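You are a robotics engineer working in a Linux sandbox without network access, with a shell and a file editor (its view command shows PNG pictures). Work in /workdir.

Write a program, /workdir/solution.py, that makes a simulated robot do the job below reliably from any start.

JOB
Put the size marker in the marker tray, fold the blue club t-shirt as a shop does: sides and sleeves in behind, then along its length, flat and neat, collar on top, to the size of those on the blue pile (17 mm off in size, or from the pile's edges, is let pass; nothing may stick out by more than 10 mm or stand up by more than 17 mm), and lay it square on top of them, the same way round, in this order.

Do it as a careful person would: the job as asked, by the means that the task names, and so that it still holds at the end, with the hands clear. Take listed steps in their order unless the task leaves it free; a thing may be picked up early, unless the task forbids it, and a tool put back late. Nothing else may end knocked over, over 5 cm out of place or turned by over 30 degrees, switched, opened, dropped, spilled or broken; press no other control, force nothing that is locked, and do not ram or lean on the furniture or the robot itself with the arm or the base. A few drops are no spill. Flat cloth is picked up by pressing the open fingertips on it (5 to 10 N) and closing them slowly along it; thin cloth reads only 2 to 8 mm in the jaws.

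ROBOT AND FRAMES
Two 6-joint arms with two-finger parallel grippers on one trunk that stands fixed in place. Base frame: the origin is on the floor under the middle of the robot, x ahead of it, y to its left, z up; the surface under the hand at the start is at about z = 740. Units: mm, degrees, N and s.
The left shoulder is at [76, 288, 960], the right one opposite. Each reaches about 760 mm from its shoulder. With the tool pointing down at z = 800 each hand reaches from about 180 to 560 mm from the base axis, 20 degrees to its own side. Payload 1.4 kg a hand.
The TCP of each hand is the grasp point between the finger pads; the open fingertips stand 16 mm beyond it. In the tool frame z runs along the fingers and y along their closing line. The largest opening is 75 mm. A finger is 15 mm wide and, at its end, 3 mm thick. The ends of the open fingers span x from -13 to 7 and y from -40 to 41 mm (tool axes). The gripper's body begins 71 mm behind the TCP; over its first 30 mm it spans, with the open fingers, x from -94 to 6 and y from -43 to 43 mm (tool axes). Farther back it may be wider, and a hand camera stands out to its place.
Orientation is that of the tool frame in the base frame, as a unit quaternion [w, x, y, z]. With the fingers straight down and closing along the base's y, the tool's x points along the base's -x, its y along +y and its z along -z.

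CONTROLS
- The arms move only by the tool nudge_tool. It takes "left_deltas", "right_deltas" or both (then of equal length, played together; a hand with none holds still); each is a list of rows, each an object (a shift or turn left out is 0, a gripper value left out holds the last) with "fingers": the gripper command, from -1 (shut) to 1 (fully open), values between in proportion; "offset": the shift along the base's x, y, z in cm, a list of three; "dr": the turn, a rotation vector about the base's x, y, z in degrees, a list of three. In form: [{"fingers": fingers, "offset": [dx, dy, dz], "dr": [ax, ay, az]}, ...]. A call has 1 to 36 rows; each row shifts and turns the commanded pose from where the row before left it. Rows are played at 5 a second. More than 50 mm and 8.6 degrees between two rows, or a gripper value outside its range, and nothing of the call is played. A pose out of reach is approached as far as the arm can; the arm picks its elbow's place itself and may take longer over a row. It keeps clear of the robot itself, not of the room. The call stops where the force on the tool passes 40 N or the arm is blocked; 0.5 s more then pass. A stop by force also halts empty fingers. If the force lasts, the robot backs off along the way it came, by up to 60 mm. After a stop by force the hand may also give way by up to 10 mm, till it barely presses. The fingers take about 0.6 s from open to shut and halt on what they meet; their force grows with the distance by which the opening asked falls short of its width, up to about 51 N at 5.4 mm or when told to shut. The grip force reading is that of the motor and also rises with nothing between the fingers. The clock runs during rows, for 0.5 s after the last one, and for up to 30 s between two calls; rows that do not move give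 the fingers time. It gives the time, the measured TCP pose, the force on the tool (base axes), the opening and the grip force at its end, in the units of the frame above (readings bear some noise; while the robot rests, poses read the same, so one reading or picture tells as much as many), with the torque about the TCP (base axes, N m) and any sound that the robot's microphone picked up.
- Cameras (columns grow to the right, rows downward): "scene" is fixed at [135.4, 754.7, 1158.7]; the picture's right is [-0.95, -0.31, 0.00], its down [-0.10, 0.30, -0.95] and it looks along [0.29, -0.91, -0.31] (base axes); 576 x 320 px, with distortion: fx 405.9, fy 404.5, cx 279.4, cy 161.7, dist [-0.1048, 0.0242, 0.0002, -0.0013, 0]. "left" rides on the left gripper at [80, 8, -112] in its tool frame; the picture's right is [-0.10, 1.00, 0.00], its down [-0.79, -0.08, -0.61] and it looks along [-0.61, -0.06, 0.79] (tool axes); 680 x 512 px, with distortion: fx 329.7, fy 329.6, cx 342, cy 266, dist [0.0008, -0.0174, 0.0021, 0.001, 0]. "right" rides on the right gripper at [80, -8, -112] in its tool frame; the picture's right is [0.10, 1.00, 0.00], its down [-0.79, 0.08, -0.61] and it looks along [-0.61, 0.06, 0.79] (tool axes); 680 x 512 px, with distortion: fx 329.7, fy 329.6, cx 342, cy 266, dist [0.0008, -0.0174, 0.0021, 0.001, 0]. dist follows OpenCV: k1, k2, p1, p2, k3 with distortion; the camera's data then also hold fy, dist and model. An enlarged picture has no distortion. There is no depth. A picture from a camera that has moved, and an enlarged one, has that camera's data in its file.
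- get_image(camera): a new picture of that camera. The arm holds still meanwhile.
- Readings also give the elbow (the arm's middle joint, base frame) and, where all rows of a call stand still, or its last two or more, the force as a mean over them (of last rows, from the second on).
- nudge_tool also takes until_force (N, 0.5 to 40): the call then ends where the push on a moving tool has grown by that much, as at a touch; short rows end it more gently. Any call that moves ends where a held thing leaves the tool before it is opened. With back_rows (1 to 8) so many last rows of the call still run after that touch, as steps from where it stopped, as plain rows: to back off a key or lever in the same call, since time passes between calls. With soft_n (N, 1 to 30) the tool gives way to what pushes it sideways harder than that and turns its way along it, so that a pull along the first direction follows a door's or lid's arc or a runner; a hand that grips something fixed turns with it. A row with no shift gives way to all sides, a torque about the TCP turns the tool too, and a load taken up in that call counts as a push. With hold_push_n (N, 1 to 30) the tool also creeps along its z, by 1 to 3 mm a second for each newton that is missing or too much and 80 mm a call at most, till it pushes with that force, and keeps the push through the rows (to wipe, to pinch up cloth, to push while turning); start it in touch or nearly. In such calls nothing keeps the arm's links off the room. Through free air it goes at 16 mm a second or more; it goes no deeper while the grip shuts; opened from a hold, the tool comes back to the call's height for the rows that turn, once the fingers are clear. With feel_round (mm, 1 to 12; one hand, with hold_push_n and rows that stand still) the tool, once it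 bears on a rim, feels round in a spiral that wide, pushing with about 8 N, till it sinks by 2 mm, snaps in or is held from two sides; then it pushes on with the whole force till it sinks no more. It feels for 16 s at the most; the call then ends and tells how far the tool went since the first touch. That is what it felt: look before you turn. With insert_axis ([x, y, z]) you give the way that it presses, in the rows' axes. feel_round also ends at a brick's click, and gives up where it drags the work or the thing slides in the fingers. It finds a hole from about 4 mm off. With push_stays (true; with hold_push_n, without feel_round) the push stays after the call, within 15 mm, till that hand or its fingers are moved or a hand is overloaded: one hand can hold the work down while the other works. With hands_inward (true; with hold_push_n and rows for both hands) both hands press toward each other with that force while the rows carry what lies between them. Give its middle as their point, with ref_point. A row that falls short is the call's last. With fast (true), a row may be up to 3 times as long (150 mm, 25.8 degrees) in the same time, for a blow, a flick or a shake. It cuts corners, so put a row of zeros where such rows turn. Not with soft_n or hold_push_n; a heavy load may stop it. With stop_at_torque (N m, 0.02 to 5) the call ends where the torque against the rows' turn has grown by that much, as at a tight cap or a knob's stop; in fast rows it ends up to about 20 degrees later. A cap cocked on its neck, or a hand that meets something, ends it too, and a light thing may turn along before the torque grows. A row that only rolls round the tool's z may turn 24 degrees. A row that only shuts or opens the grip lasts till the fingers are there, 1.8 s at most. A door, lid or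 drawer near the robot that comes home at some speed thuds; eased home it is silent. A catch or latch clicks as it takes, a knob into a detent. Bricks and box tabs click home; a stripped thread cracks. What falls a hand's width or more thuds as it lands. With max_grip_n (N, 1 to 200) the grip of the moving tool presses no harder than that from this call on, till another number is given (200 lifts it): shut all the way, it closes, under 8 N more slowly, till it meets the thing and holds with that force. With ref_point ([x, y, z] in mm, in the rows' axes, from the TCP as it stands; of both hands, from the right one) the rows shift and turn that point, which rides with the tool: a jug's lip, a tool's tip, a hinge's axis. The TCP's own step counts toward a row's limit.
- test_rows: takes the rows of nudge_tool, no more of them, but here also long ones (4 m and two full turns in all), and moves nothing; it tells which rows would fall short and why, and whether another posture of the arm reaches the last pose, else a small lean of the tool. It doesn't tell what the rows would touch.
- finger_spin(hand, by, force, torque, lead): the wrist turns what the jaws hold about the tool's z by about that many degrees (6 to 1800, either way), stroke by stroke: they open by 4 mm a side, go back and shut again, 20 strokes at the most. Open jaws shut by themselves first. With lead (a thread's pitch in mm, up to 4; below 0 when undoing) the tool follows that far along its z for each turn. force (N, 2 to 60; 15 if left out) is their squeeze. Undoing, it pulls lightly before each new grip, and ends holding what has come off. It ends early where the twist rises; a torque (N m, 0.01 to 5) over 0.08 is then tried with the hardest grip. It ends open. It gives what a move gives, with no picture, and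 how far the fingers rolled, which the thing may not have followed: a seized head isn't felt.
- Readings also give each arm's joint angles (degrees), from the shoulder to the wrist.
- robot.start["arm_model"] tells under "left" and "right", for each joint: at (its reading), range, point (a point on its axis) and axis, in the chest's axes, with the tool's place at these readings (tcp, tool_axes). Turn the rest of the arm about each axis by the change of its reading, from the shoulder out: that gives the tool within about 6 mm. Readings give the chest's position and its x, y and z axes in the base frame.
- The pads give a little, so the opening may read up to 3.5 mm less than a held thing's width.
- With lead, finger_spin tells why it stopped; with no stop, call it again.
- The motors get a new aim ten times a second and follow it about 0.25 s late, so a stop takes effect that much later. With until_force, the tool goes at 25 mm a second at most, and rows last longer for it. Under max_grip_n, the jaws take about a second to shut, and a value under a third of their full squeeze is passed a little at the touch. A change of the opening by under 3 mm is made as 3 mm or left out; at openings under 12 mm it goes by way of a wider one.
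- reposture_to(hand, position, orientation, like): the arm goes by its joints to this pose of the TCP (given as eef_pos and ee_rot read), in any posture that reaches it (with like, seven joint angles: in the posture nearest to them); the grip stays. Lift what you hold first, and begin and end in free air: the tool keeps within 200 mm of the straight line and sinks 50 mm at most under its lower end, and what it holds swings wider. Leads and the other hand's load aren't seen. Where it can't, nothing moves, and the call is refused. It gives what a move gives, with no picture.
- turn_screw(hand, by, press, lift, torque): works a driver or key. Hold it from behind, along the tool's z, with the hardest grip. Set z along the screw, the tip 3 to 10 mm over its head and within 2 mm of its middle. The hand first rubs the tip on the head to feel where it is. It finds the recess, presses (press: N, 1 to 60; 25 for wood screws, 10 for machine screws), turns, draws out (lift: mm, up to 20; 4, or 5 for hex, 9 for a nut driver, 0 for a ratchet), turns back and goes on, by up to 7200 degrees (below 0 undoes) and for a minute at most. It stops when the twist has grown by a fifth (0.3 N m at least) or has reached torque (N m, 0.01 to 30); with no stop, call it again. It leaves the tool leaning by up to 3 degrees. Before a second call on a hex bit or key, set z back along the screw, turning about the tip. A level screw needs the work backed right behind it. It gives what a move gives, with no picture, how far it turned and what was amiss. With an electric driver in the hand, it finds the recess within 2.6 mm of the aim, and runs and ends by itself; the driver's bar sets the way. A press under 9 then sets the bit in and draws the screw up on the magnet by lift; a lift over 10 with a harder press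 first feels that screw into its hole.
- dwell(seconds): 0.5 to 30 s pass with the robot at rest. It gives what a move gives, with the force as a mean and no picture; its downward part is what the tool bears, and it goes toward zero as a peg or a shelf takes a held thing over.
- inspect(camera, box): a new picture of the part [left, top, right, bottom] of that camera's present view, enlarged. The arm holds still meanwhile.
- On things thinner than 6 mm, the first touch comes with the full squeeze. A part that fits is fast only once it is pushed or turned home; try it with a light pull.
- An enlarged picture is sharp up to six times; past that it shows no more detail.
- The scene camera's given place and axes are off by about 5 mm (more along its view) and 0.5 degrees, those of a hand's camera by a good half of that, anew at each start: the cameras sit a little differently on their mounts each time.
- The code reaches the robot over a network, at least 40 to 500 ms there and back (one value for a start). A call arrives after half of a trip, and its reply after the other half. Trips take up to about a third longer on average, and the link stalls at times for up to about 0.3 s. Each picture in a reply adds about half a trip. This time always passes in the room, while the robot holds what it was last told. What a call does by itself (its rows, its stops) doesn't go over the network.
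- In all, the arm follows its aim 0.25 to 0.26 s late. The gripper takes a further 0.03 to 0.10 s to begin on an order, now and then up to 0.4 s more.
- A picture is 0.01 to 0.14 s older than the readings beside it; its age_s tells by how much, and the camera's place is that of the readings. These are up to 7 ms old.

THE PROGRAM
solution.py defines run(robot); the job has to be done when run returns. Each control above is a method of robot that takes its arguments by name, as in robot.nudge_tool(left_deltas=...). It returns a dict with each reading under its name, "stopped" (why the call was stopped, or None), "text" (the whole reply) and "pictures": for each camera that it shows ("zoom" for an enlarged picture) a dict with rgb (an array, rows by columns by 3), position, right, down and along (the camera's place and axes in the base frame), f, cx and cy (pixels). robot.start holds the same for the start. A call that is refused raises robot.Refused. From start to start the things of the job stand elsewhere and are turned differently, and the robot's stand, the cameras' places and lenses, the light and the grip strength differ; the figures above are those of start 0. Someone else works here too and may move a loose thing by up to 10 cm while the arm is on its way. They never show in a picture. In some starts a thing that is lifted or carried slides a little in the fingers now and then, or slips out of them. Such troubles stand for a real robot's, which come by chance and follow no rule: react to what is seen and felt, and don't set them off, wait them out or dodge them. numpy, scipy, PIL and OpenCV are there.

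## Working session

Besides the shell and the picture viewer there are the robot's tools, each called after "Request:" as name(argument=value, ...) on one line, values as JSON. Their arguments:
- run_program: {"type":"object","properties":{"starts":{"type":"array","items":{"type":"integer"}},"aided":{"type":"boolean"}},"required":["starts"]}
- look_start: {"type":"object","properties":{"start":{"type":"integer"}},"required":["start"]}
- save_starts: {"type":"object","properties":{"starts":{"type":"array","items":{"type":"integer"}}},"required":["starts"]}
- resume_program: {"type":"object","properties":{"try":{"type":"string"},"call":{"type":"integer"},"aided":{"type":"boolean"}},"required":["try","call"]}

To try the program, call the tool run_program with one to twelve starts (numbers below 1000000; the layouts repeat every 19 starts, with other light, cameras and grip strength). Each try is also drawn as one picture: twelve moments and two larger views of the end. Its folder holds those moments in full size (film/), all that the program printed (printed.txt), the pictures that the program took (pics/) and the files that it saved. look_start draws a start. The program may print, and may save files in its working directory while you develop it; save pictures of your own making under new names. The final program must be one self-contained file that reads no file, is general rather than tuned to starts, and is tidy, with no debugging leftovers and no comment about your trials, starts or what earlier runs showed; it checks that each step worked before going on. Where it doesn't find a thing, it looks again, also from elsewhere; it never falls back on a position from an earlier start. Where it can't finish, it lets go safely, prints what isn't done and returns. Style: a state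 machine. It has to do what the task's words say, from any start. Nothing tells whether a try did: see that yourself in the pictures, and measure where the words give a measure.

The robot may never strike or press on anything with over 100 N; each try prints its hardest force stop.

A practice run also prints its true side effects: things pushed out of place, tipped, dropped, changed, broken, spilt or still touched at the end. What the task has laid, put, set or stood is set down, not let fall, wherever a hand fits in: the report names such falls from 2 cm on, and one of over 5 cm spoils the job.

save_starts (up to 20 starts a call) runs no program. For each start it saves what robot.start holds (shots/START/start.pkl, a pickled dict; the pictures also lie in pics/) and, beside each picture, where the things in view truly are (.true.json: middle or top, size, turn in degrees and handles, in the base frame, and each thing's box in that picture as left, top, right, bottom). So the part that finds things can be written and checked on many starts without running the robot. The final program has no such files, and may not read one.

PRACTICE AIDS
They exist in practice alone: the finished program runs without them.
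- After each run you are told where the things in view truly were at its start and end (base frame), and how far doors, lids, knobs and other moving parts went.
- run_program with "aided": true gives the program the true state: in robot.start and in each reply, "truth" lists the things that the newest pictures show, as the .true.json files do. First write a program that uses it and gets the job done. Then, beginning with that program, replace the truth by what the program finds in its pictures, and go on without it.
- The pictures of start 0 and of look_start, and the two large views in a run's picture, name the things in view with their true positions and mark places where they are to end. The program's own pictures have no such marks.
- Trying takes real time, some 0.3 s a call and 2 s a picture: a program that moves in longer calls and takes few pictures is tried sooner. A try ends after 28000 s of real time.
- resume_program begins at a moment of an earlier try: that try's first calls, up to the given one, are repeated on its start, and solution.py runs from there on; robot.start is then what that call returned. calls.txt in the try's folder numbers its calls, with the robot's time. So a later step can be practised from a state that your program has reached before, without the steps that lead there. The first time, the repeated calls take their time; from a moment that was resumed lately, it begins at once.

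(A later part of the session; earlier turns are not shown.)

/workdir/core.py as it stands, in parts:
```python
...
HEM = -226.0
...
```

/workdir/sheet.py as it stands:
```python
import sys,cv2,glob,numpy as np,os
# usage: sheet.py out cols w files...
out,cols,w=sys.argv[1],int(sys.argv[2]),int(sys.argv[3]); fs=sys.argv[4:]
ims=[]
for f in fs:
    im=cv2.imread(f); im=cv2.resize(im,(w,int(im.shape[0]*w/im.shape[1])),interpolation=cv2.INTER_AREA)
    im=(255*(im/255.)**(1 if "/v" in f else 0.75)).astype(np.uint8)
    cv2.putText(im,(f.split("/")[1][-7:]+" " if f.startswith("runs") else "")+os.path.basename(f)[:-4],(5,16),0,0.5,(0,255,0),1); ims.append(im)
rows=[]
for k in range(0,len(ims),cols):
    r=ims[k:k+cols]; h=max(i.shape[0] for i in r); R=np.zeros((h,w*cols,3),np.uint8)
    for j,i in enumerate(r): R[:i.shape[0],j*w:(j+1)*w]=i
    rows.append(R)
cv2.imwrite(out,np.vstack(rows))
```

Request:
run_program(starts=[0,3,4,7,9,12,15,17,14,18], aided=true)

```text
start 0: the program crashed; ended at 155 s after 77 calls; force stops 0; side effects: cs tee is still touched; picture: runs/013_start0/film.png
truly, at the start (base frame, mm): size marker middle [284.0, -279.0, 812.0], turned -88.0 degrees; tray top [555.0, -275.0, 744.0], turned -90.0 degrees; blue club t-shirt middle [505.0, 131.0, 742.0], its own corners (two of the hem, then the upper outer ends) [[273.0, 297.0, 742.0], [274.0, -36.0, 742.0], [621.0, -121.0, 743.0], [619.0, 384.0, 743.0]], the middle of its top edge [708.0, 132.0, 742.0], 100% lying open; folded club t-shirt middle [330.0, -278.0, 792.0], turned -88.0 degrees; folded club t-shirt middle [337.0, -271.0, 771.0], turned -87.0 degrees; folded club t-shirt middle [331.0, -279.0, 750.0], turned -90.0 degrees; marker tray middle [555.0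, -275.0, 748.0], turned -90.0 degrees
truly, at the end (base frame, mm): size marker middle [559.0, -274.0, 754.0], turned -180.0 degrees; tray top [555.0, -275.0, 744.0], turned -90.0 degrees; blue club t-shirt middle [454.0, 59.0, 747.0], its own corners (two of the hem, then the upper outer ends) [[236.0, 45.0, 742.0], [252.0, -58.0, 742.0], [544.0, 119.0, 745.0], [573.0, 45.0, 741.0]], the middle of its top edge [631.0, 126.0, 742.0], 53% lying open; marker tray middle [555.0, -275.0, 748.0], turned -90.0 degrees; folded club t-shirt middle [339.0, -271.0, 771.0], turned -87.0 degrees; folded club t-shirt middle [332.0, -278.0, 792.0], turned -88.0 degrees; folded club t-shirt middle [332.0, -279.0, 750.0], turned -90.0 degrees
Traceback (most recent call last):
  File "solution.py", line 813, in run
    sh=halve(rig,sh,**[dict(),dict(w=56,inset=24),dict(w=30,inset=12),dict(kind='E',inset=10,w=34),dict(inset=34,push=10)][V%5])
  File "solution.py", line 767, in halve
    grab(rig, shirt, at(0, 0, 0), w, 748, push); rig.look('left'); rig.look('right')
    ~~~~^^^^^^^^^^^^^^^^^^^^^^^^^^^^^^^^^^^^^^^
  File "solution.py", line 728, in grab
    raise Trouble('missed')
<run_path>.Trouble: missed

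start 3: the program ran to its end; ended at 180 s after 95 calls; force stops 0; side effects: none; picture: runs/013_start3/film.png
truly, at the start (base frame, mm): size marker middle [292.0, -254.0, 812.0], turned -92.0 degrees; tray top [555.0, -325.0, 744.0], turned -90.0 degrees; blue club t-shirt middle [484.0, 123.0, 742.0], its own corners (two of the hem, then the upper outer ends) [[275.0, 318.0, 742.0], [234.0, -13.0, 742.0], [566.0, -141.0, 743.0], [629.0, 359.0, 743.0]], the middle of its top edge [685.0, 98.0, 742.0], 100% lying open; folded club t-shirt middle [337.0, -256.0, 792.0], turned -92.0 degrees; folded club t-shirt middle [343.0, -252.0, 771.0], turned -90.0 degrees; folded club t-shirt middle [337.0, -260.0, 750.0], turned -93.0 degrees; marker tray middle [555.0, -325.0, 748.0], turned -90.0 degrees
truly, at the end (base frame, mm): size marker middle [553.0, -319.0, 754.0], turned -179.0 degrees; tray top [555.0, -325.0, 744.0], turned -90.0 degrees; blue club t-shirt middle [305.0, -259.0, 824.0], its own corners (two of the hem, then the upper outer ends) [[410.0, -238.0, 812.0], [397.0, -305.0, 814.0], [335.0, -270.0, 852.0], [362.0, -252.0, 841.0]], the middle of its top edge [404.0, -282.0, 854.0], 23% lying open; folded club t-shirt middle [339.0, -256.0, 792.0], turned -92.0 degrees; folded club t-shirt middle [344.0, -252.0, 771.0], turned -90.0 degrees; folded club t-shirt middle [338.0, -260.0, 750.0], turned -93.0 degrees

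start 4: the program ran to its end; ended at 184 s after 94 calls; force stops 0; side effects: none; picture: runs/013_start4/film.png
truly, at the start (base frame, mm): size marker middle [328.0, -300.0, 812.0], turned -87.0 degrees; tray top [605.0, -375.0, 744.0], turned -90.0 degrees; blue club t-shirt middle [513.0, 96.0, 742.0], its own corners (two of the hem, then the upper outer ends) [[259.0, 225.0, 742.0], [309.0, -104.0, 742.0], [665.0, -136.0, 743.0], [588.0, 363.0, 743.0]], the middle of its top edge [714.0, 127.0, 742.0], 100% lying open; folded club t-shirt middle [373.0, -299.0, 792.0], turned -87.0 degrees; folded club t-shirt middle [381.0, -291.0, 771.0], turned -86.0 degrees; folded club t-shirt middle [376.0, -300.0, 750.0], turned -89.0 degrees; marker tray middle [605.0, -375.0, 748.0], turned -90.0 degrees
truly, at the end (base frame, mm): size marker middle [609.0, -374.0, 754.0], turned 0.0 degrees; tray top [605.0, -375.0, 744.0], turned -90.0 degrees; blue club t-shirt middle [366.0, -306.0, 822.0], its own corners (two of the hem, then the upper outer ends) [[468.0, -270.0, 813.0], [447.0, -319.0, 806.0], [439.0, -362.0, 803.0], [417.0, -310.0, 827.0]], the middle of its top edge [452.0, -329.0, 851.0], 26% lying open; folded club t-shirt middle [373.0, -299.0, 792.0], turned -87.0 degrees; folded club t-shirt middle [381.0, -291.0, 771.0], turned -86.0 degrees; folded club t-shirt middle [376.0, -300.0, 750.0], turned -89.0 degrees

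start 7: the program ran to its end; ended at 226 s after 121 calls; force stops 0; side effects: none; picture: runs/013_start7/film.png
truly, at the start (base frame, mm): size marker middle [295.0, -206.0, 812.0], turned -95.0 degrees; tray top [555.0, -325.0, 744.0], turned -90.0 degrees; blue club t-shirt middle [477.0, 132.0, 742.0], its own corners (two of the hem, then the upper outer ends) [[234.0, 281.0, 742.0], [259.0, -51.0, 742.0], [610.0, -111.0, 743.0], [573.0, 393.0, 743.0]], the middle of its top edge [679.0, 148.0, 742.0], 100% lying open; folded club t-shirt middle [340.0, -211.0, 792.0], turned -95.0 degrees; folded club t-shirt middle [346.0, -209.0, 771.0], turned -94.0 degrees; folded club t-shirt middle [340.0, -217.0, 750.0], turned -96.0 degrees; marker tray middle [555.0, -325.0, 748.0], turned -90.0 degrees
truly, at the end (base frame, mm): size marker middle [557.0, -322.0, 754.0], turned -178.0 degrees; tray top [555.0, -325.0, 744.0], turned -90.0 degrees; blue club t-shirt middle [303.0, -211.0, 821.0], its own corners (two of the hem, then the upper outer ends) [[404.0, -210.0, 814.0], [396.0, -285.0, 808.0], [364.0, -245.0, 829.0], [352.0, -224.0, 838.0]], the middle of its top edge [401.0, -223.0, 839.0], 26% lying open; folded club t-shirt middle [340.0, -211.0, 792.0], turned -95.0 degrees; folded club t-shirt middle [346.0, -209.0, 771.0], turned -94.0 degrees; folded club t-shirt middle [340.0, -217.0, 750.0], turned -96.0 degrees

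start 9: the program ran to its end; ended at 194 s after 95 calls; force stops 0; side effects: none; picture: runs/013_start9/film.png
truly, at the start (base frame, mm): size marker middle [297.0, -262.0, 812.0], turned -86.0 degrees; tray top [555.0, -325.0, 744.0], turned -90.0 degrees; blue club t-shirt middle [500.0, 104.0, 742.0], its own corners (two of the hem, then the upper outer ends) [[292.0, 299.0, 742.0], [249.0, -31.0, 742.0], [581.0, -161.0, 743.0], [647.0, 339.0, 743.0]], the middle of its top edge [701.0, 78.0, 742.0], 100% lying open; folded club t-shirt middle [342.0, -259.0, 792.0], turned -85.0 degrees; folded club t-shirt middle [349.0, -250.0, 771.0], turned -84.0 degrees; folded club t-shirt middle [344.0, -258.0, 750.0], turned -87.0 degrees; marker tray middle [555.0, -325.0, 748.0], turned -90.0 degrees
truly, at the end (base frame, mm): size marker middle [557.0, -324.0, 754.0], turned -180.0 degrees; tray top [555.0, -325.0, 744.0], turned -90.0 degrees; blue club t-shirt middle [293.0, -263.0, 818.0], its own corners (two of the hem, then the upper outer ends) [[399.0, -247.0, 812.0], [405.0, -305.0, 817.0], [329.0, -304.0, 814.0], [329.0, -277.0, 828.0]], the middle of its top edge [388.0, -245.0, 829.0], 25% lying open; folded club t-shirt middle [342.0, -259.0, 792.0], turned -85.0 degrees; folded club t-shirt middle [349.0, -250.0, 771.0], turned -84.0 degrees; folded club t-shirt middle [344.0, -258.0, 750.0], turned -87.0 degrees

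start 12: the program ran to its end; ended at 265 s after 121 calls; force stops 0; side effects: none; picture: runs/013_start12/film.png
truly, at the start (base frame, mm): size marker middle [303.0, -279.0, 812.0], turned -105.0 degrees; tray top [555.0, -325.0, 744.0], turned -90.0 degrees; blue club t-shirt middle [525.0, 110.0, 742.0], its own corners (two of the hem, then the upper outer ends) [[274.0, 245.0, 742.0], [317.0, -86.0, 742.0], [672.0, -126.0, 743.0], [606.0, 375.0, 743.0]], the middle of its top edge [726.0, 136.0, 742.0], 100% lying open; folded club t-shirt middle [346.0, -291.0, 792.0], turned -105.0 degrees; folded club t-shirt middle [352.0, -293.0, 771.0], turned -104.0 degrees; folded club t-shirt middle [344.0, -296.0, 750.0], turned -106.0 degrees; marker tray middle [555.0, -325.0, 748.0], turned -90.0 degrees
truly, at the end (base frame, mm): size marker middle [382.0, -329.0, 812.0], turned -101.0 degrees; tray top [555.0, -325.0, 744.0], turned -90.0 degrees; blue club t-shirt middle [334.0, -292.0, 822.0], its own corners (two of the hem, then the upper outer ends) [[439.0, -295.0, 825.0], [424.0, -351.0, 804.0], [410.0, -341.0, 830.0], [376.0, -304.0, 841.0]], the middle of its top edge [431.0, -303.0, 844.0], 27% lying open; folded club t-shirt middle [346.0, -291.0, 792.0], turned -105.0 degrees; folded club t-shirt middle [352.0, -293.0, 771.0], turned -104.0 degrees; folded club t-shirt middle [344.0, -296.0, 750.0], turned -106.0 degrees

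start 15: the program ran to its end; ended at 211 s after 94 calls; force stops 0; side effects: none; picture: runs/013_start15/film.png
truly, at the start (base frame, mm): size marker middle [282.0, -316.0, 812.0], turned -88.0 degrees; tray top [555.0, -325.0, 744.0], turned -90.0 degrees; blue club t-shirt middle [506.0, 99.0, 742.0], its own corners (two of the hem, then the upper outer ends) [[246.0, 216.0, 742.0], [313.0, -110.0, 742.0], [669.0, -125.0, 743.0], [568.0, 369.0, 743.0]], the middle of its top edge [705.0, 140.0, 742.0], 100% lying open; folded club t-shirt middle [327.0, -315.0, 792.0], turned -88.0 degrees; folded club t-shirt middle [335.0, -307.0, 771.0], turned -86.0 degrees; folded club t-shirt middle [329.0, -316.0, 750.0], turned -89.0 degrees; marker tray middle [555.0, -325.0, 748.0], turned -90.0 degrees
truly, at the end (base frame, mm): size marker middle [363.0, -354.0, 812.0], turned -78.0 degrees; tray top [555.0, -325.0, 744.0], turned -90.0 degrees; blue club t-shirt middle [326.0, -298.0, 817.0], its own corners (two of the hem, then the upper outer ends) [[417.0, -278.0, 808.0], [400.0, -351.0, 819.0], [384.0, -344.0, 829.0], [371.0, -215.0, 743.0]], the middle of its top edge [417.0, -310.0, 811.0], 28% lying open; folded club t-shirt middle [327.0, -315.0, 792.0], turned -88.0 degrees; folded club t-shirt middle [335.0, -307.0, 771.0], turned -86.0 degrees; folded club t-shirt middle [329.0, -316.0, 750.0], turned -89.0 degrees

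start 17: the program ran to its end; ended at 208 s after 94 calls; force stops 1, the hardest at 40 N; side effects: none; picture: runs/013_start17/film.png
truly, at the start (base frame, mm): size marker middle [289.0, -290.0, 812.0], turned -82.0 degrees; tray top [555.0, -325.0, 744.0], turned -90.0 degrees; blue club t-shirt middle [470.0, 109.0, 742.0], its own corners (two of the hem, then the upper outer ends) [[211.0, 228.0, 742.0], [274.0, -98.0, 742.0], [631.0, -117.0, 743.0], [534.0, 378.0, 743.0]], the middle of its top edge [669.0, 148.0, 742.0], 100% lying open; folded club t-shirt middle [334.0, -285.0, 792.0], turned -82.0 degrees; folded club t-shirt middle [340.0, -274.0, 771.0], turned -81.0 degrees; folded club t-shirt middle [336.0, -282.0, 750.0], turned -84.0 degrees; marker tray middle [555.0, -325.0, 748.0], turned -90.0 degrees
truly, at the end (base frame, mm): size marker middle [558.0, -324.0, 754.0], turned 0.0 degrees; tray top [555.0, -325.0, 744.0], turned -90.0 degrees; blue club t-shirt middle [312.0, -292.0, 823.0], its own corners (two of the hem, then the upper outer ends) [[392.0, -259.0, 810.0], [418.0, -346.0, 810.0], [350.0, -286.0, 854.0], [343.0, -286.0, 841.0]], the middle of its top edge [406.0, -252.0, 851.0], 25% lying open; folded club t-shirt middle [334.0, -285.0, 792.0], turned -82.0 degrees; folded club t-shirt middle [341.0, -274.0, 771.0], turned -81.0 degrees; folded club t-shirt middle [336.0, -282.0, 750.0], turned -84.0 degrees

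start 14: the program ran to its end; ended at 234 s after 127 calls; force stops 0; side effects: none; picture: runs/013_start14/film.png
truly, at the start (base frame, mm): size marker middle [348.0, -388.0, 812.0], turned -96.0 degrees; tray top [605.0, -375.0, 744.0], turned -90.0 degrees; blue club t-shirt middle [530.0, 53.0, 742.0], its own corners (two of the hem, then the upper outer ends) [[273.0, 177.0, 742.0], [331.0, -151.0, 742.0], [686.0, -176.0, 743.0], [600.0, 321.0, 743.0]], the middle of its top edge [730.0, 88.0, 742.0], 100% lying open; folded club t-shirt middle [393.0, -393.0, 792.0], turned -96.0 degrees; folded club t-shirt middle [399.0, -393.0, 771.0], turned -95.0 degrees; folded club t-shirt middle [393.0, -400.0, 750.0], turned -97.0 degrees; marker tray middle [605.0, -375.0, 748.0], turned -90.0 degrees
truly, at the end (base frame, mm): size marker middle [605.0, -375.0, 754.0], turned 1.0 degrees; blue club t-shirt middle [466.0, -334.0, 791.0], its own corners (two of the hem, then the upper outer ends) [[381.0, -346.0, 804.0], [322.0, -435.0, 804.0], [497.0, -269.0, 747.0], [545.0, -288.0, 741.0]], the middle of its top edge [549.0, -229.0, 742.0], 32% lying open; folded club t-shirt middle [393.0, -393.0, 792.0], turned -96.0 degrees; folded club t-shirt middle [399.0, -393.0, 771.0], turned -95.0 degrees; folded club t-shirt middle [393.0, -400.0, 750.0], turned -97.0 degrees

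start 18: the program ran to its end; ended at 247 s after 127 calls; force stops 2, the hardest at 40 N; side effects: none; picture: runs/013_start18/film.png
truly, at the start (base frame, mm): size marker middle [301.0, -294.0, 812.0], turned -78.0 degrees; tray top [555.0, -325.0, 744.0], turned -90.0 degrees; blue club t-shirt middle [471.0, 100.0, 742.0], its own corners (two of the hem, then the upper outer ends) [[226.0, 246.0, 742.0], [255.0, -86.0, 742.0], [608.0, -141.0, 743.0], [563.0, 362.0, 743.0]], the middle of its top edge [673.0, 118.0, 742.0], 100% lying open; folded club t-shirt middle [346.0, -286.0, 792.0], turned -78.0 degrees; folded club t-shirt middle [351.0, -275.0, 771.0], turned -77.0 degrees; folded club t-shirt middle [348.0, -282.0, 750.0], turned -80.0 degrees; marker tray middle [555.0, -325.0, 748.0], turned -90.0 degrees
truly, at the end (base frame, mm): size marker middle [554.0, -328.0, 754.0], turned 0.0 degrees; tray top [555.0, -325.0, 744.0], turned -90.0 degrees; blue club t-shirt middle [351.0, -285.0, 820.0], its own corners (two of the hem, then the upper outer ends) [[397.0, -247.0, 804.0], [405.0, -285.0, 806.0], [471.0, -332.0, 764.0], [372.0, -240.0, 804.0]], the middle of its top edge [440.0, -264.0, 805.0], 27% lying open; folded club t-shirt middle [346.0, -286.0, 792.0], turned -78.0 degrees; folded club t-shirt middle [351.0, -275.0, 771.0], turned -77.0 degrees; folded club t-shirt middle [348.0, -282.0, 750.0], turned -80.0 degrees
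```

```bash
cd /workdir
for r in runs/013*; do echo "$r $(grep VARIANT $r/log.txt) missed $(grep -c MISSED $r/log.txt)"; grep "^found" $r/log.txt | cut -c1-130; done; cat > crop.py <<'E'
import sys,glob,cv2,numpy as np
# crop.py out run cols width name...
out,run,cols,w=sys.argv[1],sys.argv[2],int(sys.argv[3]),int(sys.argv[4]); ims=[]
for name in sys.argv[5:]:
  for d in sorted(glob.glob(f'runs/{run}_*'),key=lambda d:int(d.split('start')[1])):
    im=cv2.imread(f'{d}/{name}.png')
    if im is None: continue
    if im.shape[1]==700:
        m=cv2.erode(((im[...,0].astype(int)-im[...,2])>25).astype(np.uint8),np.ones((5,5))); n,l,st,c=cv2.connectedComponentsWithStats(m)
        k=1+np.argmax(st[1:,4]*(np.abs(c[1:,0]-350)<200)) if n>1 else 0; R=int(__import__('os').environ.get('R',270))
        im=cv2.getRectSubPix(im,(2*R,2*R),(float(st[k,0]+st[k,2]/2),float(st[k,1]+st[k,3]/2)))
    im=cv2.resize(im,(w,int(w*im.shape[0]/im.shape[1])),interpolation=cv2.INTER_AREA); cv2.putText(im,d.split('start')[1]+' '+name,(4,w//12),0,w/500,(0,0,255),2); ims.append(im)
H=max(i.shape[0] for i in ims); ims=[np.pad(i,((0,H-i.shape[0]),(0,0),(0,0))) for i in ims]; ims+=[ims[0]*0]*(-len(ims)%cols)
cv2.imwrite(out,np.vstack([np.hstack(ims[i:i+cols]) for i in range(0,len(ims),cols)]))
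E
python3 crop.py tmp/a.png 013 5 370 v3 v4;  R=190 python3 crop.py tmp/b.png 013 5 370 v5 v6
```

```text
runs/013_start0 VARIANT 7 missed 3
found v1 [467.4 110.9  81.8] [] off [17.4  4.5 -1.2]
found v2 [370.9 124.2  83. ] [90.7 82.9] off [ 0.8 -0.7  1.2]
found v3 [390.  119.3  85.4] [ 87.9  99.6 -92.6 101.7] off [ 9.2 -3.7  2.4]
found v4 [469.5  60.1  20.1] [ 85.5  80.5 -90.1 128.7] off [19.5  5.1  4.1]
runs/013_start12 VARIANT 6 missed 0
found v1 [453.2  87.3  84.6] [] off [ 3.2 -8.2  1.6]
found v2 [374.1  98.2  85.6] [90.5 83.9] off [4.1 3.  1. ]
found v3 [385.2  96.5  86.6] [ 88.9  94.9 -90.2 108.7] off [ 1.1 -0.9  1. ]
found v4 [456.2  59.9  18.3] [ 88.2  94.  -91.8 105.4] off [6.2 4.9 2.3]
found v5 [264.    5.4  14.6] [ 93.7  98.8 -98.2 104.2 179.1   4.9] off [-26.1   0.6  -3.8]
runs/013_start14 VARIANT 2 missed 1
found v1 [513.6  75.3  82. ] [] off [13.6 -4.7 -1. ]
found v2 [361.8  82.5  82. ] [89.6 73.3] off [ -8.8 -12.9  -0.1]
found v3 [370.7  82.3  82.3] [ 88.1  80.8 -90.5 116.6] off [-1.   1.2  0.4]
found v4 [470.5  59.7  19.2] [ 86.6  80.1 -90.  110.5] off [5.5 4.7 3.2]
found v5 [280.3  10.2  18.3] [ 83.1  82.8 -87.  126.2 176.6  27.1] off [-24.8   8.   -0.9]
runs/013_start15 VARIANT 8 missed 0
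found v1 [450.9  64.9  86. ] [] off [  0.9 -15.1   3. ]
found v2 [370.6  72.   88.2] [89.7 85.4] off [0.6 1.5 2.2]
found v3 [372.7  72.2  89.1] [ 89.4  88.2 -91.  111.3] off [-7.9  0.5  1. ]
found v4 [456.8  57.7  18.7] [ 87.1  89.8 -90.5 110.8] off [6.8 2.7 2.7]
found v5 [260.7  -1.9  18.4] [ 94.   96.4 -98.7 132.3 179.8   7.1] off [-30.4  -3.4  -0.3]
runs/013_start17 VARIANT 5 missed 0
found v1 [481.1 100.   71.1] [] off [ 31.1  -5.2 -11.9]
found v2 [382.  137.9  73.7] [90.4 78.8] off [10.4  0.3  2.6]
found v3 [406.6 129.1  75.1] [ 88.5  96.9 -92.  102.8] off [15.  -6.   1.4]
found v4 [429.1  54.4  22.7] [ 89.8 100.1 -90.6 100. ] off [-20.9  -0.6   6.7]
found v5 [251.    7.4  17.1] [ 95.8  92.3 -96.2 120.  180.6  10.5] off [-16.6  20.6  -5.6]
runs/013_start18 VARIANT 3 missed 1
found v1 [408.5  74.7  74. ] [] off [-41.5 -25.6  -9. ]
found v2 [392.7  97.3  78.2] [84.8 95.9] off [24.4 11.1  4.2]
found v3 [407.7  91.   79.1] [ 83.4 106.  -95.3  89.3] off [ 5.2 -4.3  0.9]
found v4 [456.7  62.   18.7] [ 83.5 103.7 -95.8  88.4] off [6.7 7.  2.7]
found v5 [271.3   9.6  13.4] [ 88.1 136.1 -98.9 100.1 180.3  25.7] off [-19.6   3.8  -5.3]
runs/013_start3 VARIANT 9 missed 0
found v1 [448.8 116.9  87.1] [] off [-1.2 -8.1  4.1]
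found v2 [376.4 122.   89.1] [89.1 86.5] off [6.4 1.1 2. ]
found v3 [377.9 120.6  89.3] [ 89.3  91.1 -91.  102.1] off [-8.5 -1.3  0.2]
found v4 [461.6  55.4  18.1] [ 88.4  93.5 -90.9  96.6] off [11.6  0.4  2.1]
found v5 [276.3  -2.6  21.3] [ 94.9 106.8 -92.9  92.2 177.6   6.2] off [-18.9  -3.6   3.2]
runs/013_start4 VARIANT 0 missed 0
found v1 [488.4  79.9  80.6] [] off [-11.6  -7.7  -2.4]
found v2 [368.8 100.6  81.1] [91.1 80.8] off [-1.7  1.1  0.6]
found v3 [380.5  97.   82.8] [ 89.   92.5 -90.8 113.5] off [ 1.8 -2.1  1.6]
found v4 [471.2  59.8  17.2] [ 88.1  92.2 -90.  111.7] off [6.2 4.8 1.2]
found v5 [285.3   2.4  13.8] [ 93.3  99.2 -97.4 112.9 182.1   8.4] off [-18.7  -5.6  -3.4]
runs/013_start7 VARIANT 1 missed 0
found v1 [452.3 166.6  85. ] [] off [ 2.3 -6.9  2. ]
found v2 [372.9 173.2  86.5] [90.2 82. ] off [ 2.9 -0.6  1.5]
found v3 [383.5 171.4  87.6] [ 89.1  92.8 -92.1 111.7] off [ 0.7 -1.1  1.1]
found v4 [453.2  64.3  18.3] [ 88.8  90.9 -92.  109.4] off [3.2 9.3 2.3]
found v5 [269.1   4.   18.4] [ 93.7  96.7 -98.3 104.9 178.1   8.3] off [-18.   -5.3   0.1]
runs/013_start9 VARIANT 4 missed 0
found v1 [453.2 119.2  84.6] [] off [ 3.2 -7.5  1.6]
found v2 [371.7 132.4  87. ] [90.5 81.2] off [1.7 5.3 2.4]
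found v3 [379.4 130.5  88.3] [ 89.1  91.3 -91.5 112. ] off [-2.3 -1.4  1.2]
found v4 [453.2  61.9  19.8] [ 87.6  90.9 -92.7 110.7] off [3.2 6.9 3.8]
found v5 [269.4  10.3  16.9] [ 93.2  90.6 -96.7 115.8 177.6   5.4] off [-19.2   7.7  -2.9][ WARN:0@0.010] global loadsave.cpp:275 findDecoder imread_('runs/013_start0/v5.png'): can't open/read file: check file path/integrity
[ WARN:0@0.154] global loadsave.cpp:275 findDecoder imread_('runs/013_start0/v6.png'): can't open/read file: check file path/integrity
```

View /workdir/tmp/a.png

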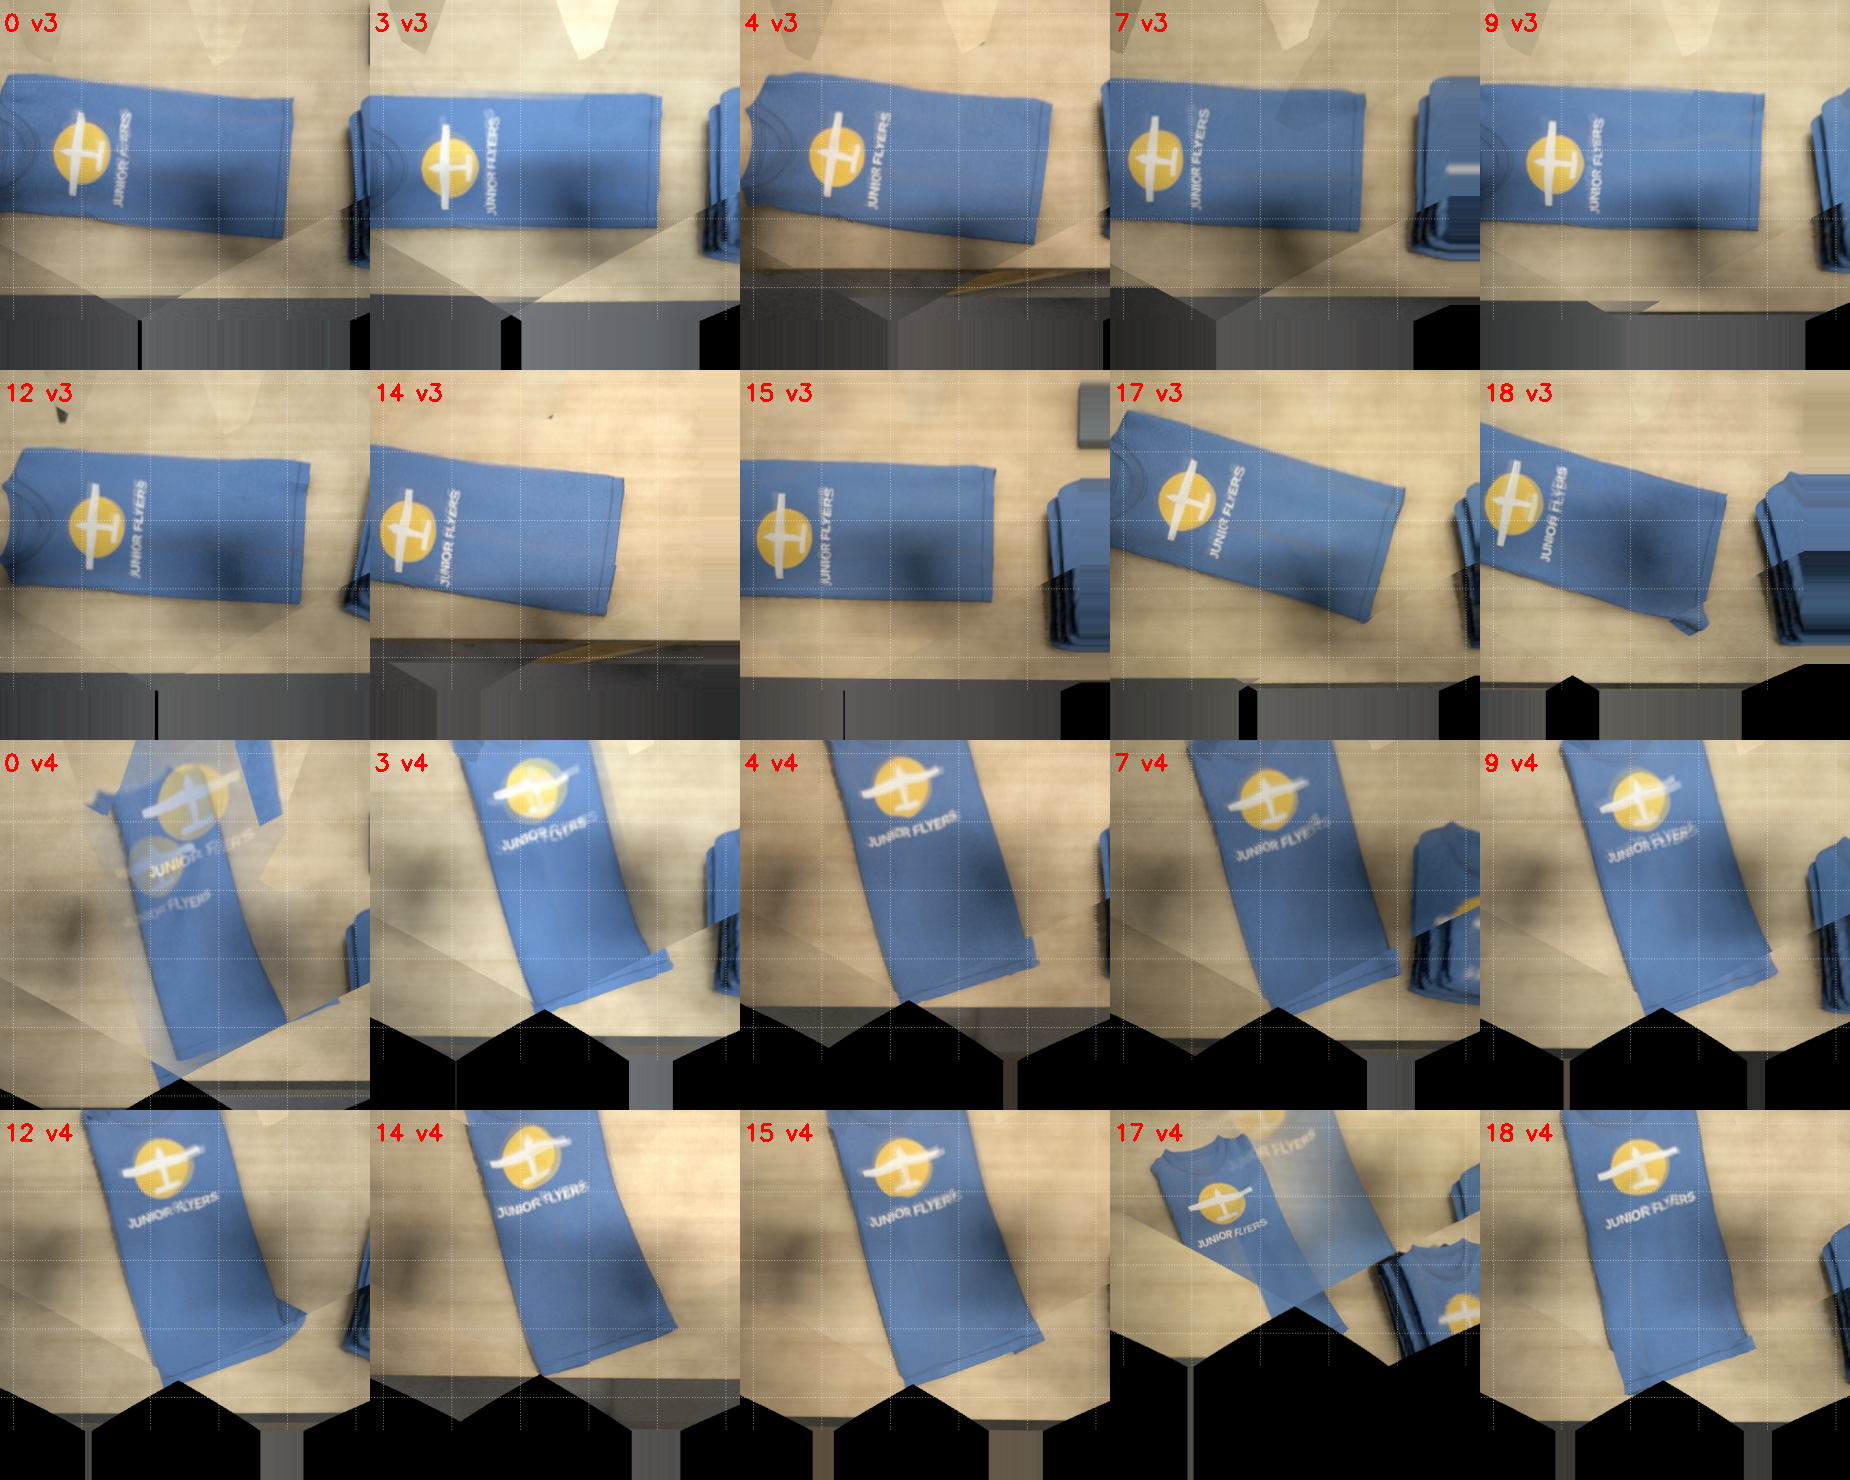

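View /workdir/tmp/b.png

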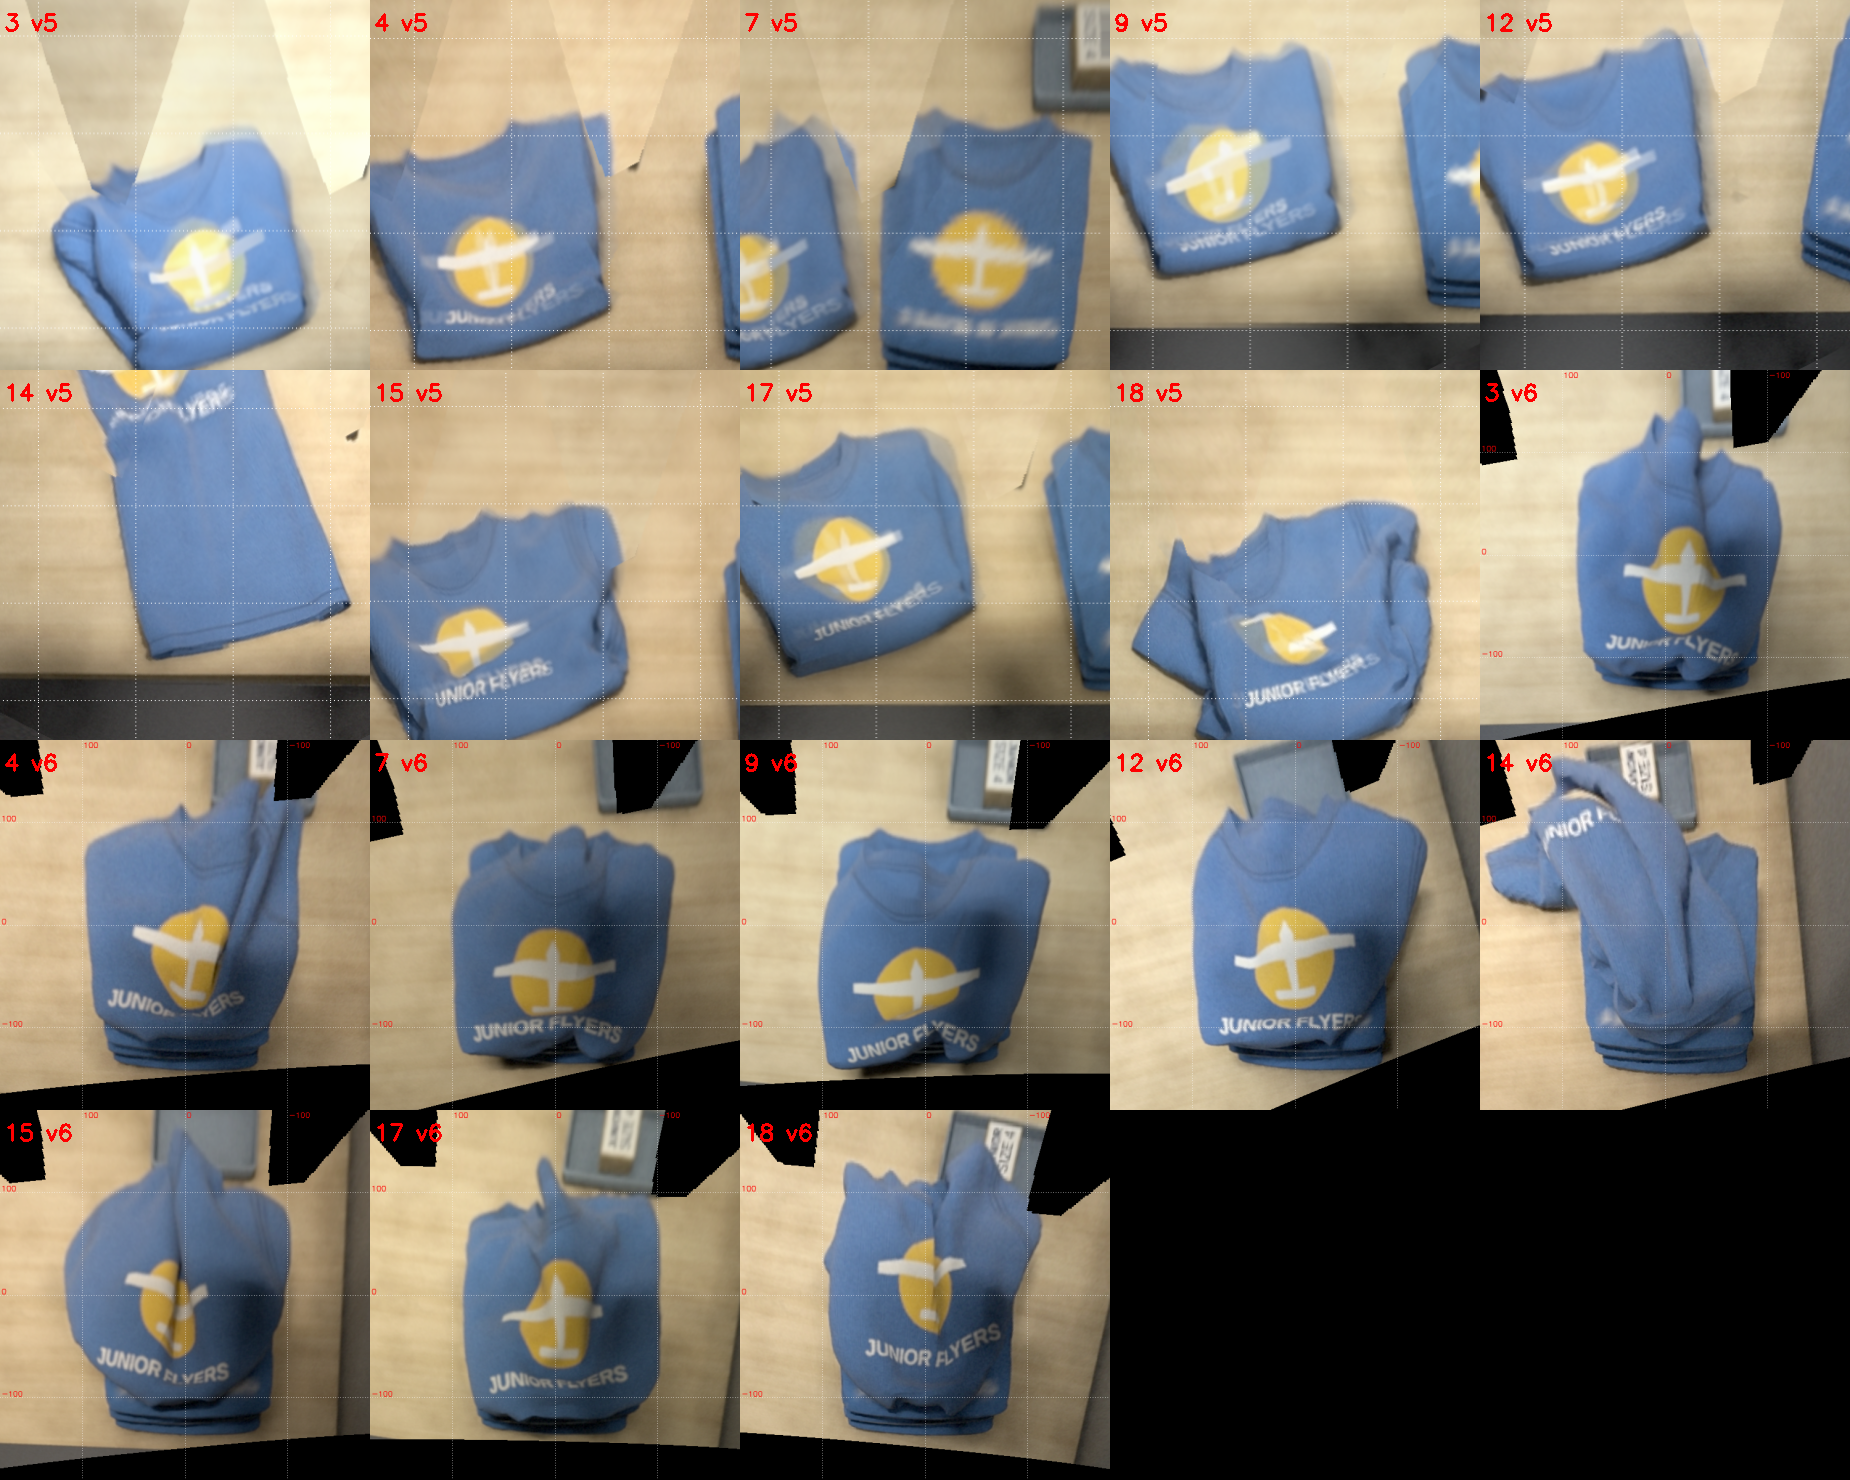

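```bash
cd /workdir
python3 sheet.py tmp/a.png 4 470 $(for s in 7 9 12 15; do ls runs/013_start$s/pics/*scene.png | tail -n 5; ls runs/013_start$s/pics/*zoom.png | tail -n 1; done) ; python3 sheet.py tmp/a.png 6 330 $(for s in 7 9 12 15 4 3 17; do ls runs/013_start$s/pics/*scene.png | tail -n 5; ls runs/013_start$s/pics/*zoom.png | tail -n 1; done); grep -A200 "found v4" runs/013_start7/log.txt | cut -c1-220
```

```text
found v4 [453.2  64.3  18.3] [ 88.8  90.9 -92.  109.4] off [3.2 9.3 2.3]
82 [hover] t=166.8 rt=3  | l [430.9 132.8 821.7] F[-2  0  1] w56.0 g0.2 | r [475.  -21.7 820.6] F[-4 -2  0] w56.0 g0.0
    hover left [-3.4  6.9  0. ] 236 161
    hover right [3.4 0.3 0. ] 213 157
85 [above] t=168.7 rt=1  | l [429.8 135.6 772.4] F[0 0 1] w56.0 g0.0 | r [477.3 -20.5 769.5] F[-4 -3  1] w56.0 g0.1
86 [near] t=169.8 rt=3  | l [431.7 134.7 751.7] F[0 0 2] w56.0 g0.2 | r [483.1 -15.3 750.2] F[ 0 -1  2] w56.0 g0.0
    aim (array([430.8, 135.4, 748. ]), array([ 0.9, -0.7,  3.7])) (array([481.5, -17.2, 746.7]), array([1.6, 1.9, 3.5]))
87 [pinch {'left': 56, 'right': 56} push7 n3 wait6] t=173.9 rt=38  | l [437.3 122.9 744.4] F[-1  2 10] w5.0 g51.1 | r [483.3 -11.7 743.7] F[-1 -1  7] w4.2 g56.5
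   truth centre=[451, 54, 746] top_z=772 own_corners=[[241, 30, 742], [281, -71, 741], [546, 105, 745], [562, 33, 741]] lies_open=0.51 neck=[617, 119, 742]
90 [lift] t=178.2 rt=35  | l [476.1 145.  983.8] F[ 1  0 -2] w4.8 g49.1 | r [523.   -5.2 980.6] F[ 0  0 -1] w4.2 g56.5
   truth centre=[495, 73, 897] top_z=1004 own_corners=[[470, 133, 764], [495, -3, 772], [507, 53, 846], [496, 62, 842]] lies_open=0.13 neck=[523, 88, 807]
   truth centre=[492, 72, 897] top_z=1004 own_corners=[[459, 131, 763], [490, -6, 773], [503, 52, 846], [492, 62, 841]] lies_open=0.13 neck=[514, 86, 806]
   truth centre=[494, 73, 897] top_z=1004 own_corners=[[469, 135, 763], [494, -3, 773], [508, 54, 846], [496, 64, 841]] lies_open=0.13 neck=[523, 88, 807]
   truth centre=[492, 73, 897] top_z=1004 own_corners=[[462, 133, 763], [492, -5, 773], [504, 53, 846], [492, 63, 841]] lies_open=0.13 neck=[518, 87, 806]
94 [lay] t=184.2 rt=45  | l [268.   82.1 765.5] F[0 1 2] w4.5 g49.2 | r [314.3 -70.5 766.4] F[2 0 0] w4.2 g56.6
   truth centre=[348, 28, 757] top_z=792 own_corners=[[427, 126, 747], [451, -35, 751], [401, 13, 745], [398, 44, 745]] lies_open=0.28 neck=[445, 62, 749]
   truth centre=[349, 28, 757] top_z=792 own_corners=[[427, 127, 747], [451, -35, 750], [401, 13, 745], [398, 45, 745]] lies_open=0.28 neck=[445, 62, 749]
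96 [open] t=186.0 rt=11  | l [268.9  81.5 765.4] F[-1  0  2] w25.5 g0.1 | r [315.5 -69.  766. ] F[-3 -2  1] w26.0 g0.1
   truth centre=[349, 29, 756] top_z=787 own_corners=[[428, 127, 746], [450, -36, 748], [401, 13, 745], [399, 45, 745]] lies_open=0.29 neck=[446, 62, 748]
97 [off] t=188.0 rt=9  | l [267.8  77.1 835.7] F[ 0  0 -2] w25.5 g0.0 | r [308.4 -67.6 834.4] F[ 1 -1 -2] w26.0 g0.0
   truth centre=[348, 28, 756] top_z=788 own_corners=[[428, 127, 746], [450, -36, 749], [401, 13, 745], [399, 45, 745]] lies_open=0.29 neck=[446, 62, 748]
98 [look] t=191.4 rt=2  | l [ 145.1  130.1 1019.7] F[-1  2 -2] w75.0 g0.1 | r [ 145.9 -115.  1018.4] F[ 0 -1  0] w74.8 g0.1
    left [270.4  -3.   19.3] [ 95.4  97.3 -99.9 104.1 178.7   6.7] 0.61 130
    right [267.8  11.   17.4] [ 92.   96.  -96.7 105.6 177.6   9.8] 0.57 128
found v5 [269.1   4.   18.4] [ 93.7  96.7 -98.3 104.9 178.1   8.3] off [-18.   -5.3   0.1]
101 [park] t=194.5 rt=1  | l [ 327.6  305.6 1002.5] F[-1  0 -1] w75.0 g0.1
102 [hover] t=197.8 rt=3  | r [291.9   8.7 822.2] F[-1 -3 -1] w69.7 g0.1
    hover right [-6.1  6.   0. ] 253 156
104 [above] t=199.2 rt=1  | r [286.1   7.6 773. ] F[1 0 1] w69.7 g0.0
105 [near] t=200.4 rt=3  | r [286.2  13.  752.2] F[ 0 -1  1] w69.7 g0.0
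   truth centre=[348, 29, 756] top_z=788 own_corners=[[428, 127, 746], [450, -36, 749], [401, 13, 745], [399, 45, 745]] lies_open=0.29 neck=[446, 62, 748]
    aim (array([285.3,  11.8, 748. ]), array([0.8, 1.3, 4.2]))
106 [pinch {'right': 70} push7 n3 wait6] t=204.2 rt=29  | r [295.1  17.  742.5] F[0 0 8] w5.3 g57.1
   truth centre=[340, 27, 755] top_z=787 own_corners=[[421, 121, 748], [447, -36, 752], [393, 12, 745], [389, 41, 745]] lies_open=0.26 neck=[437, 60, 749]
108 [lift] t=208.9 rt=30  | r [ 383.8  -14.4 1032.7] F[-1  0 -1] w5.0 g57.1
   truth centre=[379, -12, 969] top_z=1066 own_corners=[[385, 2, 853], [389, -60, 840], [416, -23, 922], [414, -7, 931]] lies_open=0.13 neck=[429, 9, 888]
   truth centre=[378, -12, 969] top_z=1066 own_corners=[[382, 3, 853], [379, -56, 840], [414, -23, 921], [413, -8, 930]] lies_open=0.13 neck=[427, 8, 887]
110 [over] t=212.6 rt=20  | r [ 467.8 -227.3 1044.5] F[-2  0 -3] w5.0 g56.9
   truth centre=[464, -229, 981] top_z=1076 own_corners=[[474, -224, 864], [455, -285, 855], [494, -255, 934], [499, -241, 942]] lies_open=0.13 neck=[517, -232, 899]
   truth centre=[464, -227, 980] top_z=1076 own_corners=[[474, -219, 864], [447, -270, 853], [493, -252, 933], [498, -239, 942]] lies_open=0.13 neck=[517, -231, 899]
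   truth centre=[463, -228, 980] top_z=1076 own_corners=[[470, -221, 864], [448, -278, 853], [492, -253, 933], [497, -239, 941]] lies_open=0.13 neck=[515, -230, 898]
113 [lay] t=218.2 rt=36  | r [ 254.  -201.7  820.9] F[0 0 1] w5.0 g57.5
   truth centre=[302, -211, 822] top_z=857 own_corners=[[403, -211, 817], [396, -283, 812], [360, -244, 834], [348, -226, 841]] lies_open=0.24 neck=[395, -227, 844]
   truth centre=[302, -211, 822] top_z=857 own_corners=[[403, -211, 816], [396, -283, 811], [360, -244, 833], [348, -225, 840]] lies_open=0.24 neck=[395, -227, 843]
116 [open] t=220.2 rt=11  | r [ 253.3 -200.6  820. ] F[ 0 -1  1] w30.2 g0.0
   truth centre=[303, -211, 821] top_z=854 own_corners=[[404, -210, 814], [396, -285, 809], [364, -244, 829], [352, -224, 838]] lies_open=0.26 neck=[400, -223, 839]
117 [off] t=222.1 rt=14  | r [ 244.  -202.4  898.6] F[-2 -1  0] w30.2 g0.0
   truth centre=[303, -211, 821] top_z=854 own_corners=[[404, -210, 814], [396, -285, 808], [364, -245, 829], [352, -224, 838]] lies_open=0.26 neck=[401, -223, 839]
118 [look] t=225.4 rt=5  | r [ 231.1 -208.2 1040.3] F[ 0  1 -2] w74.8 g0.2
```

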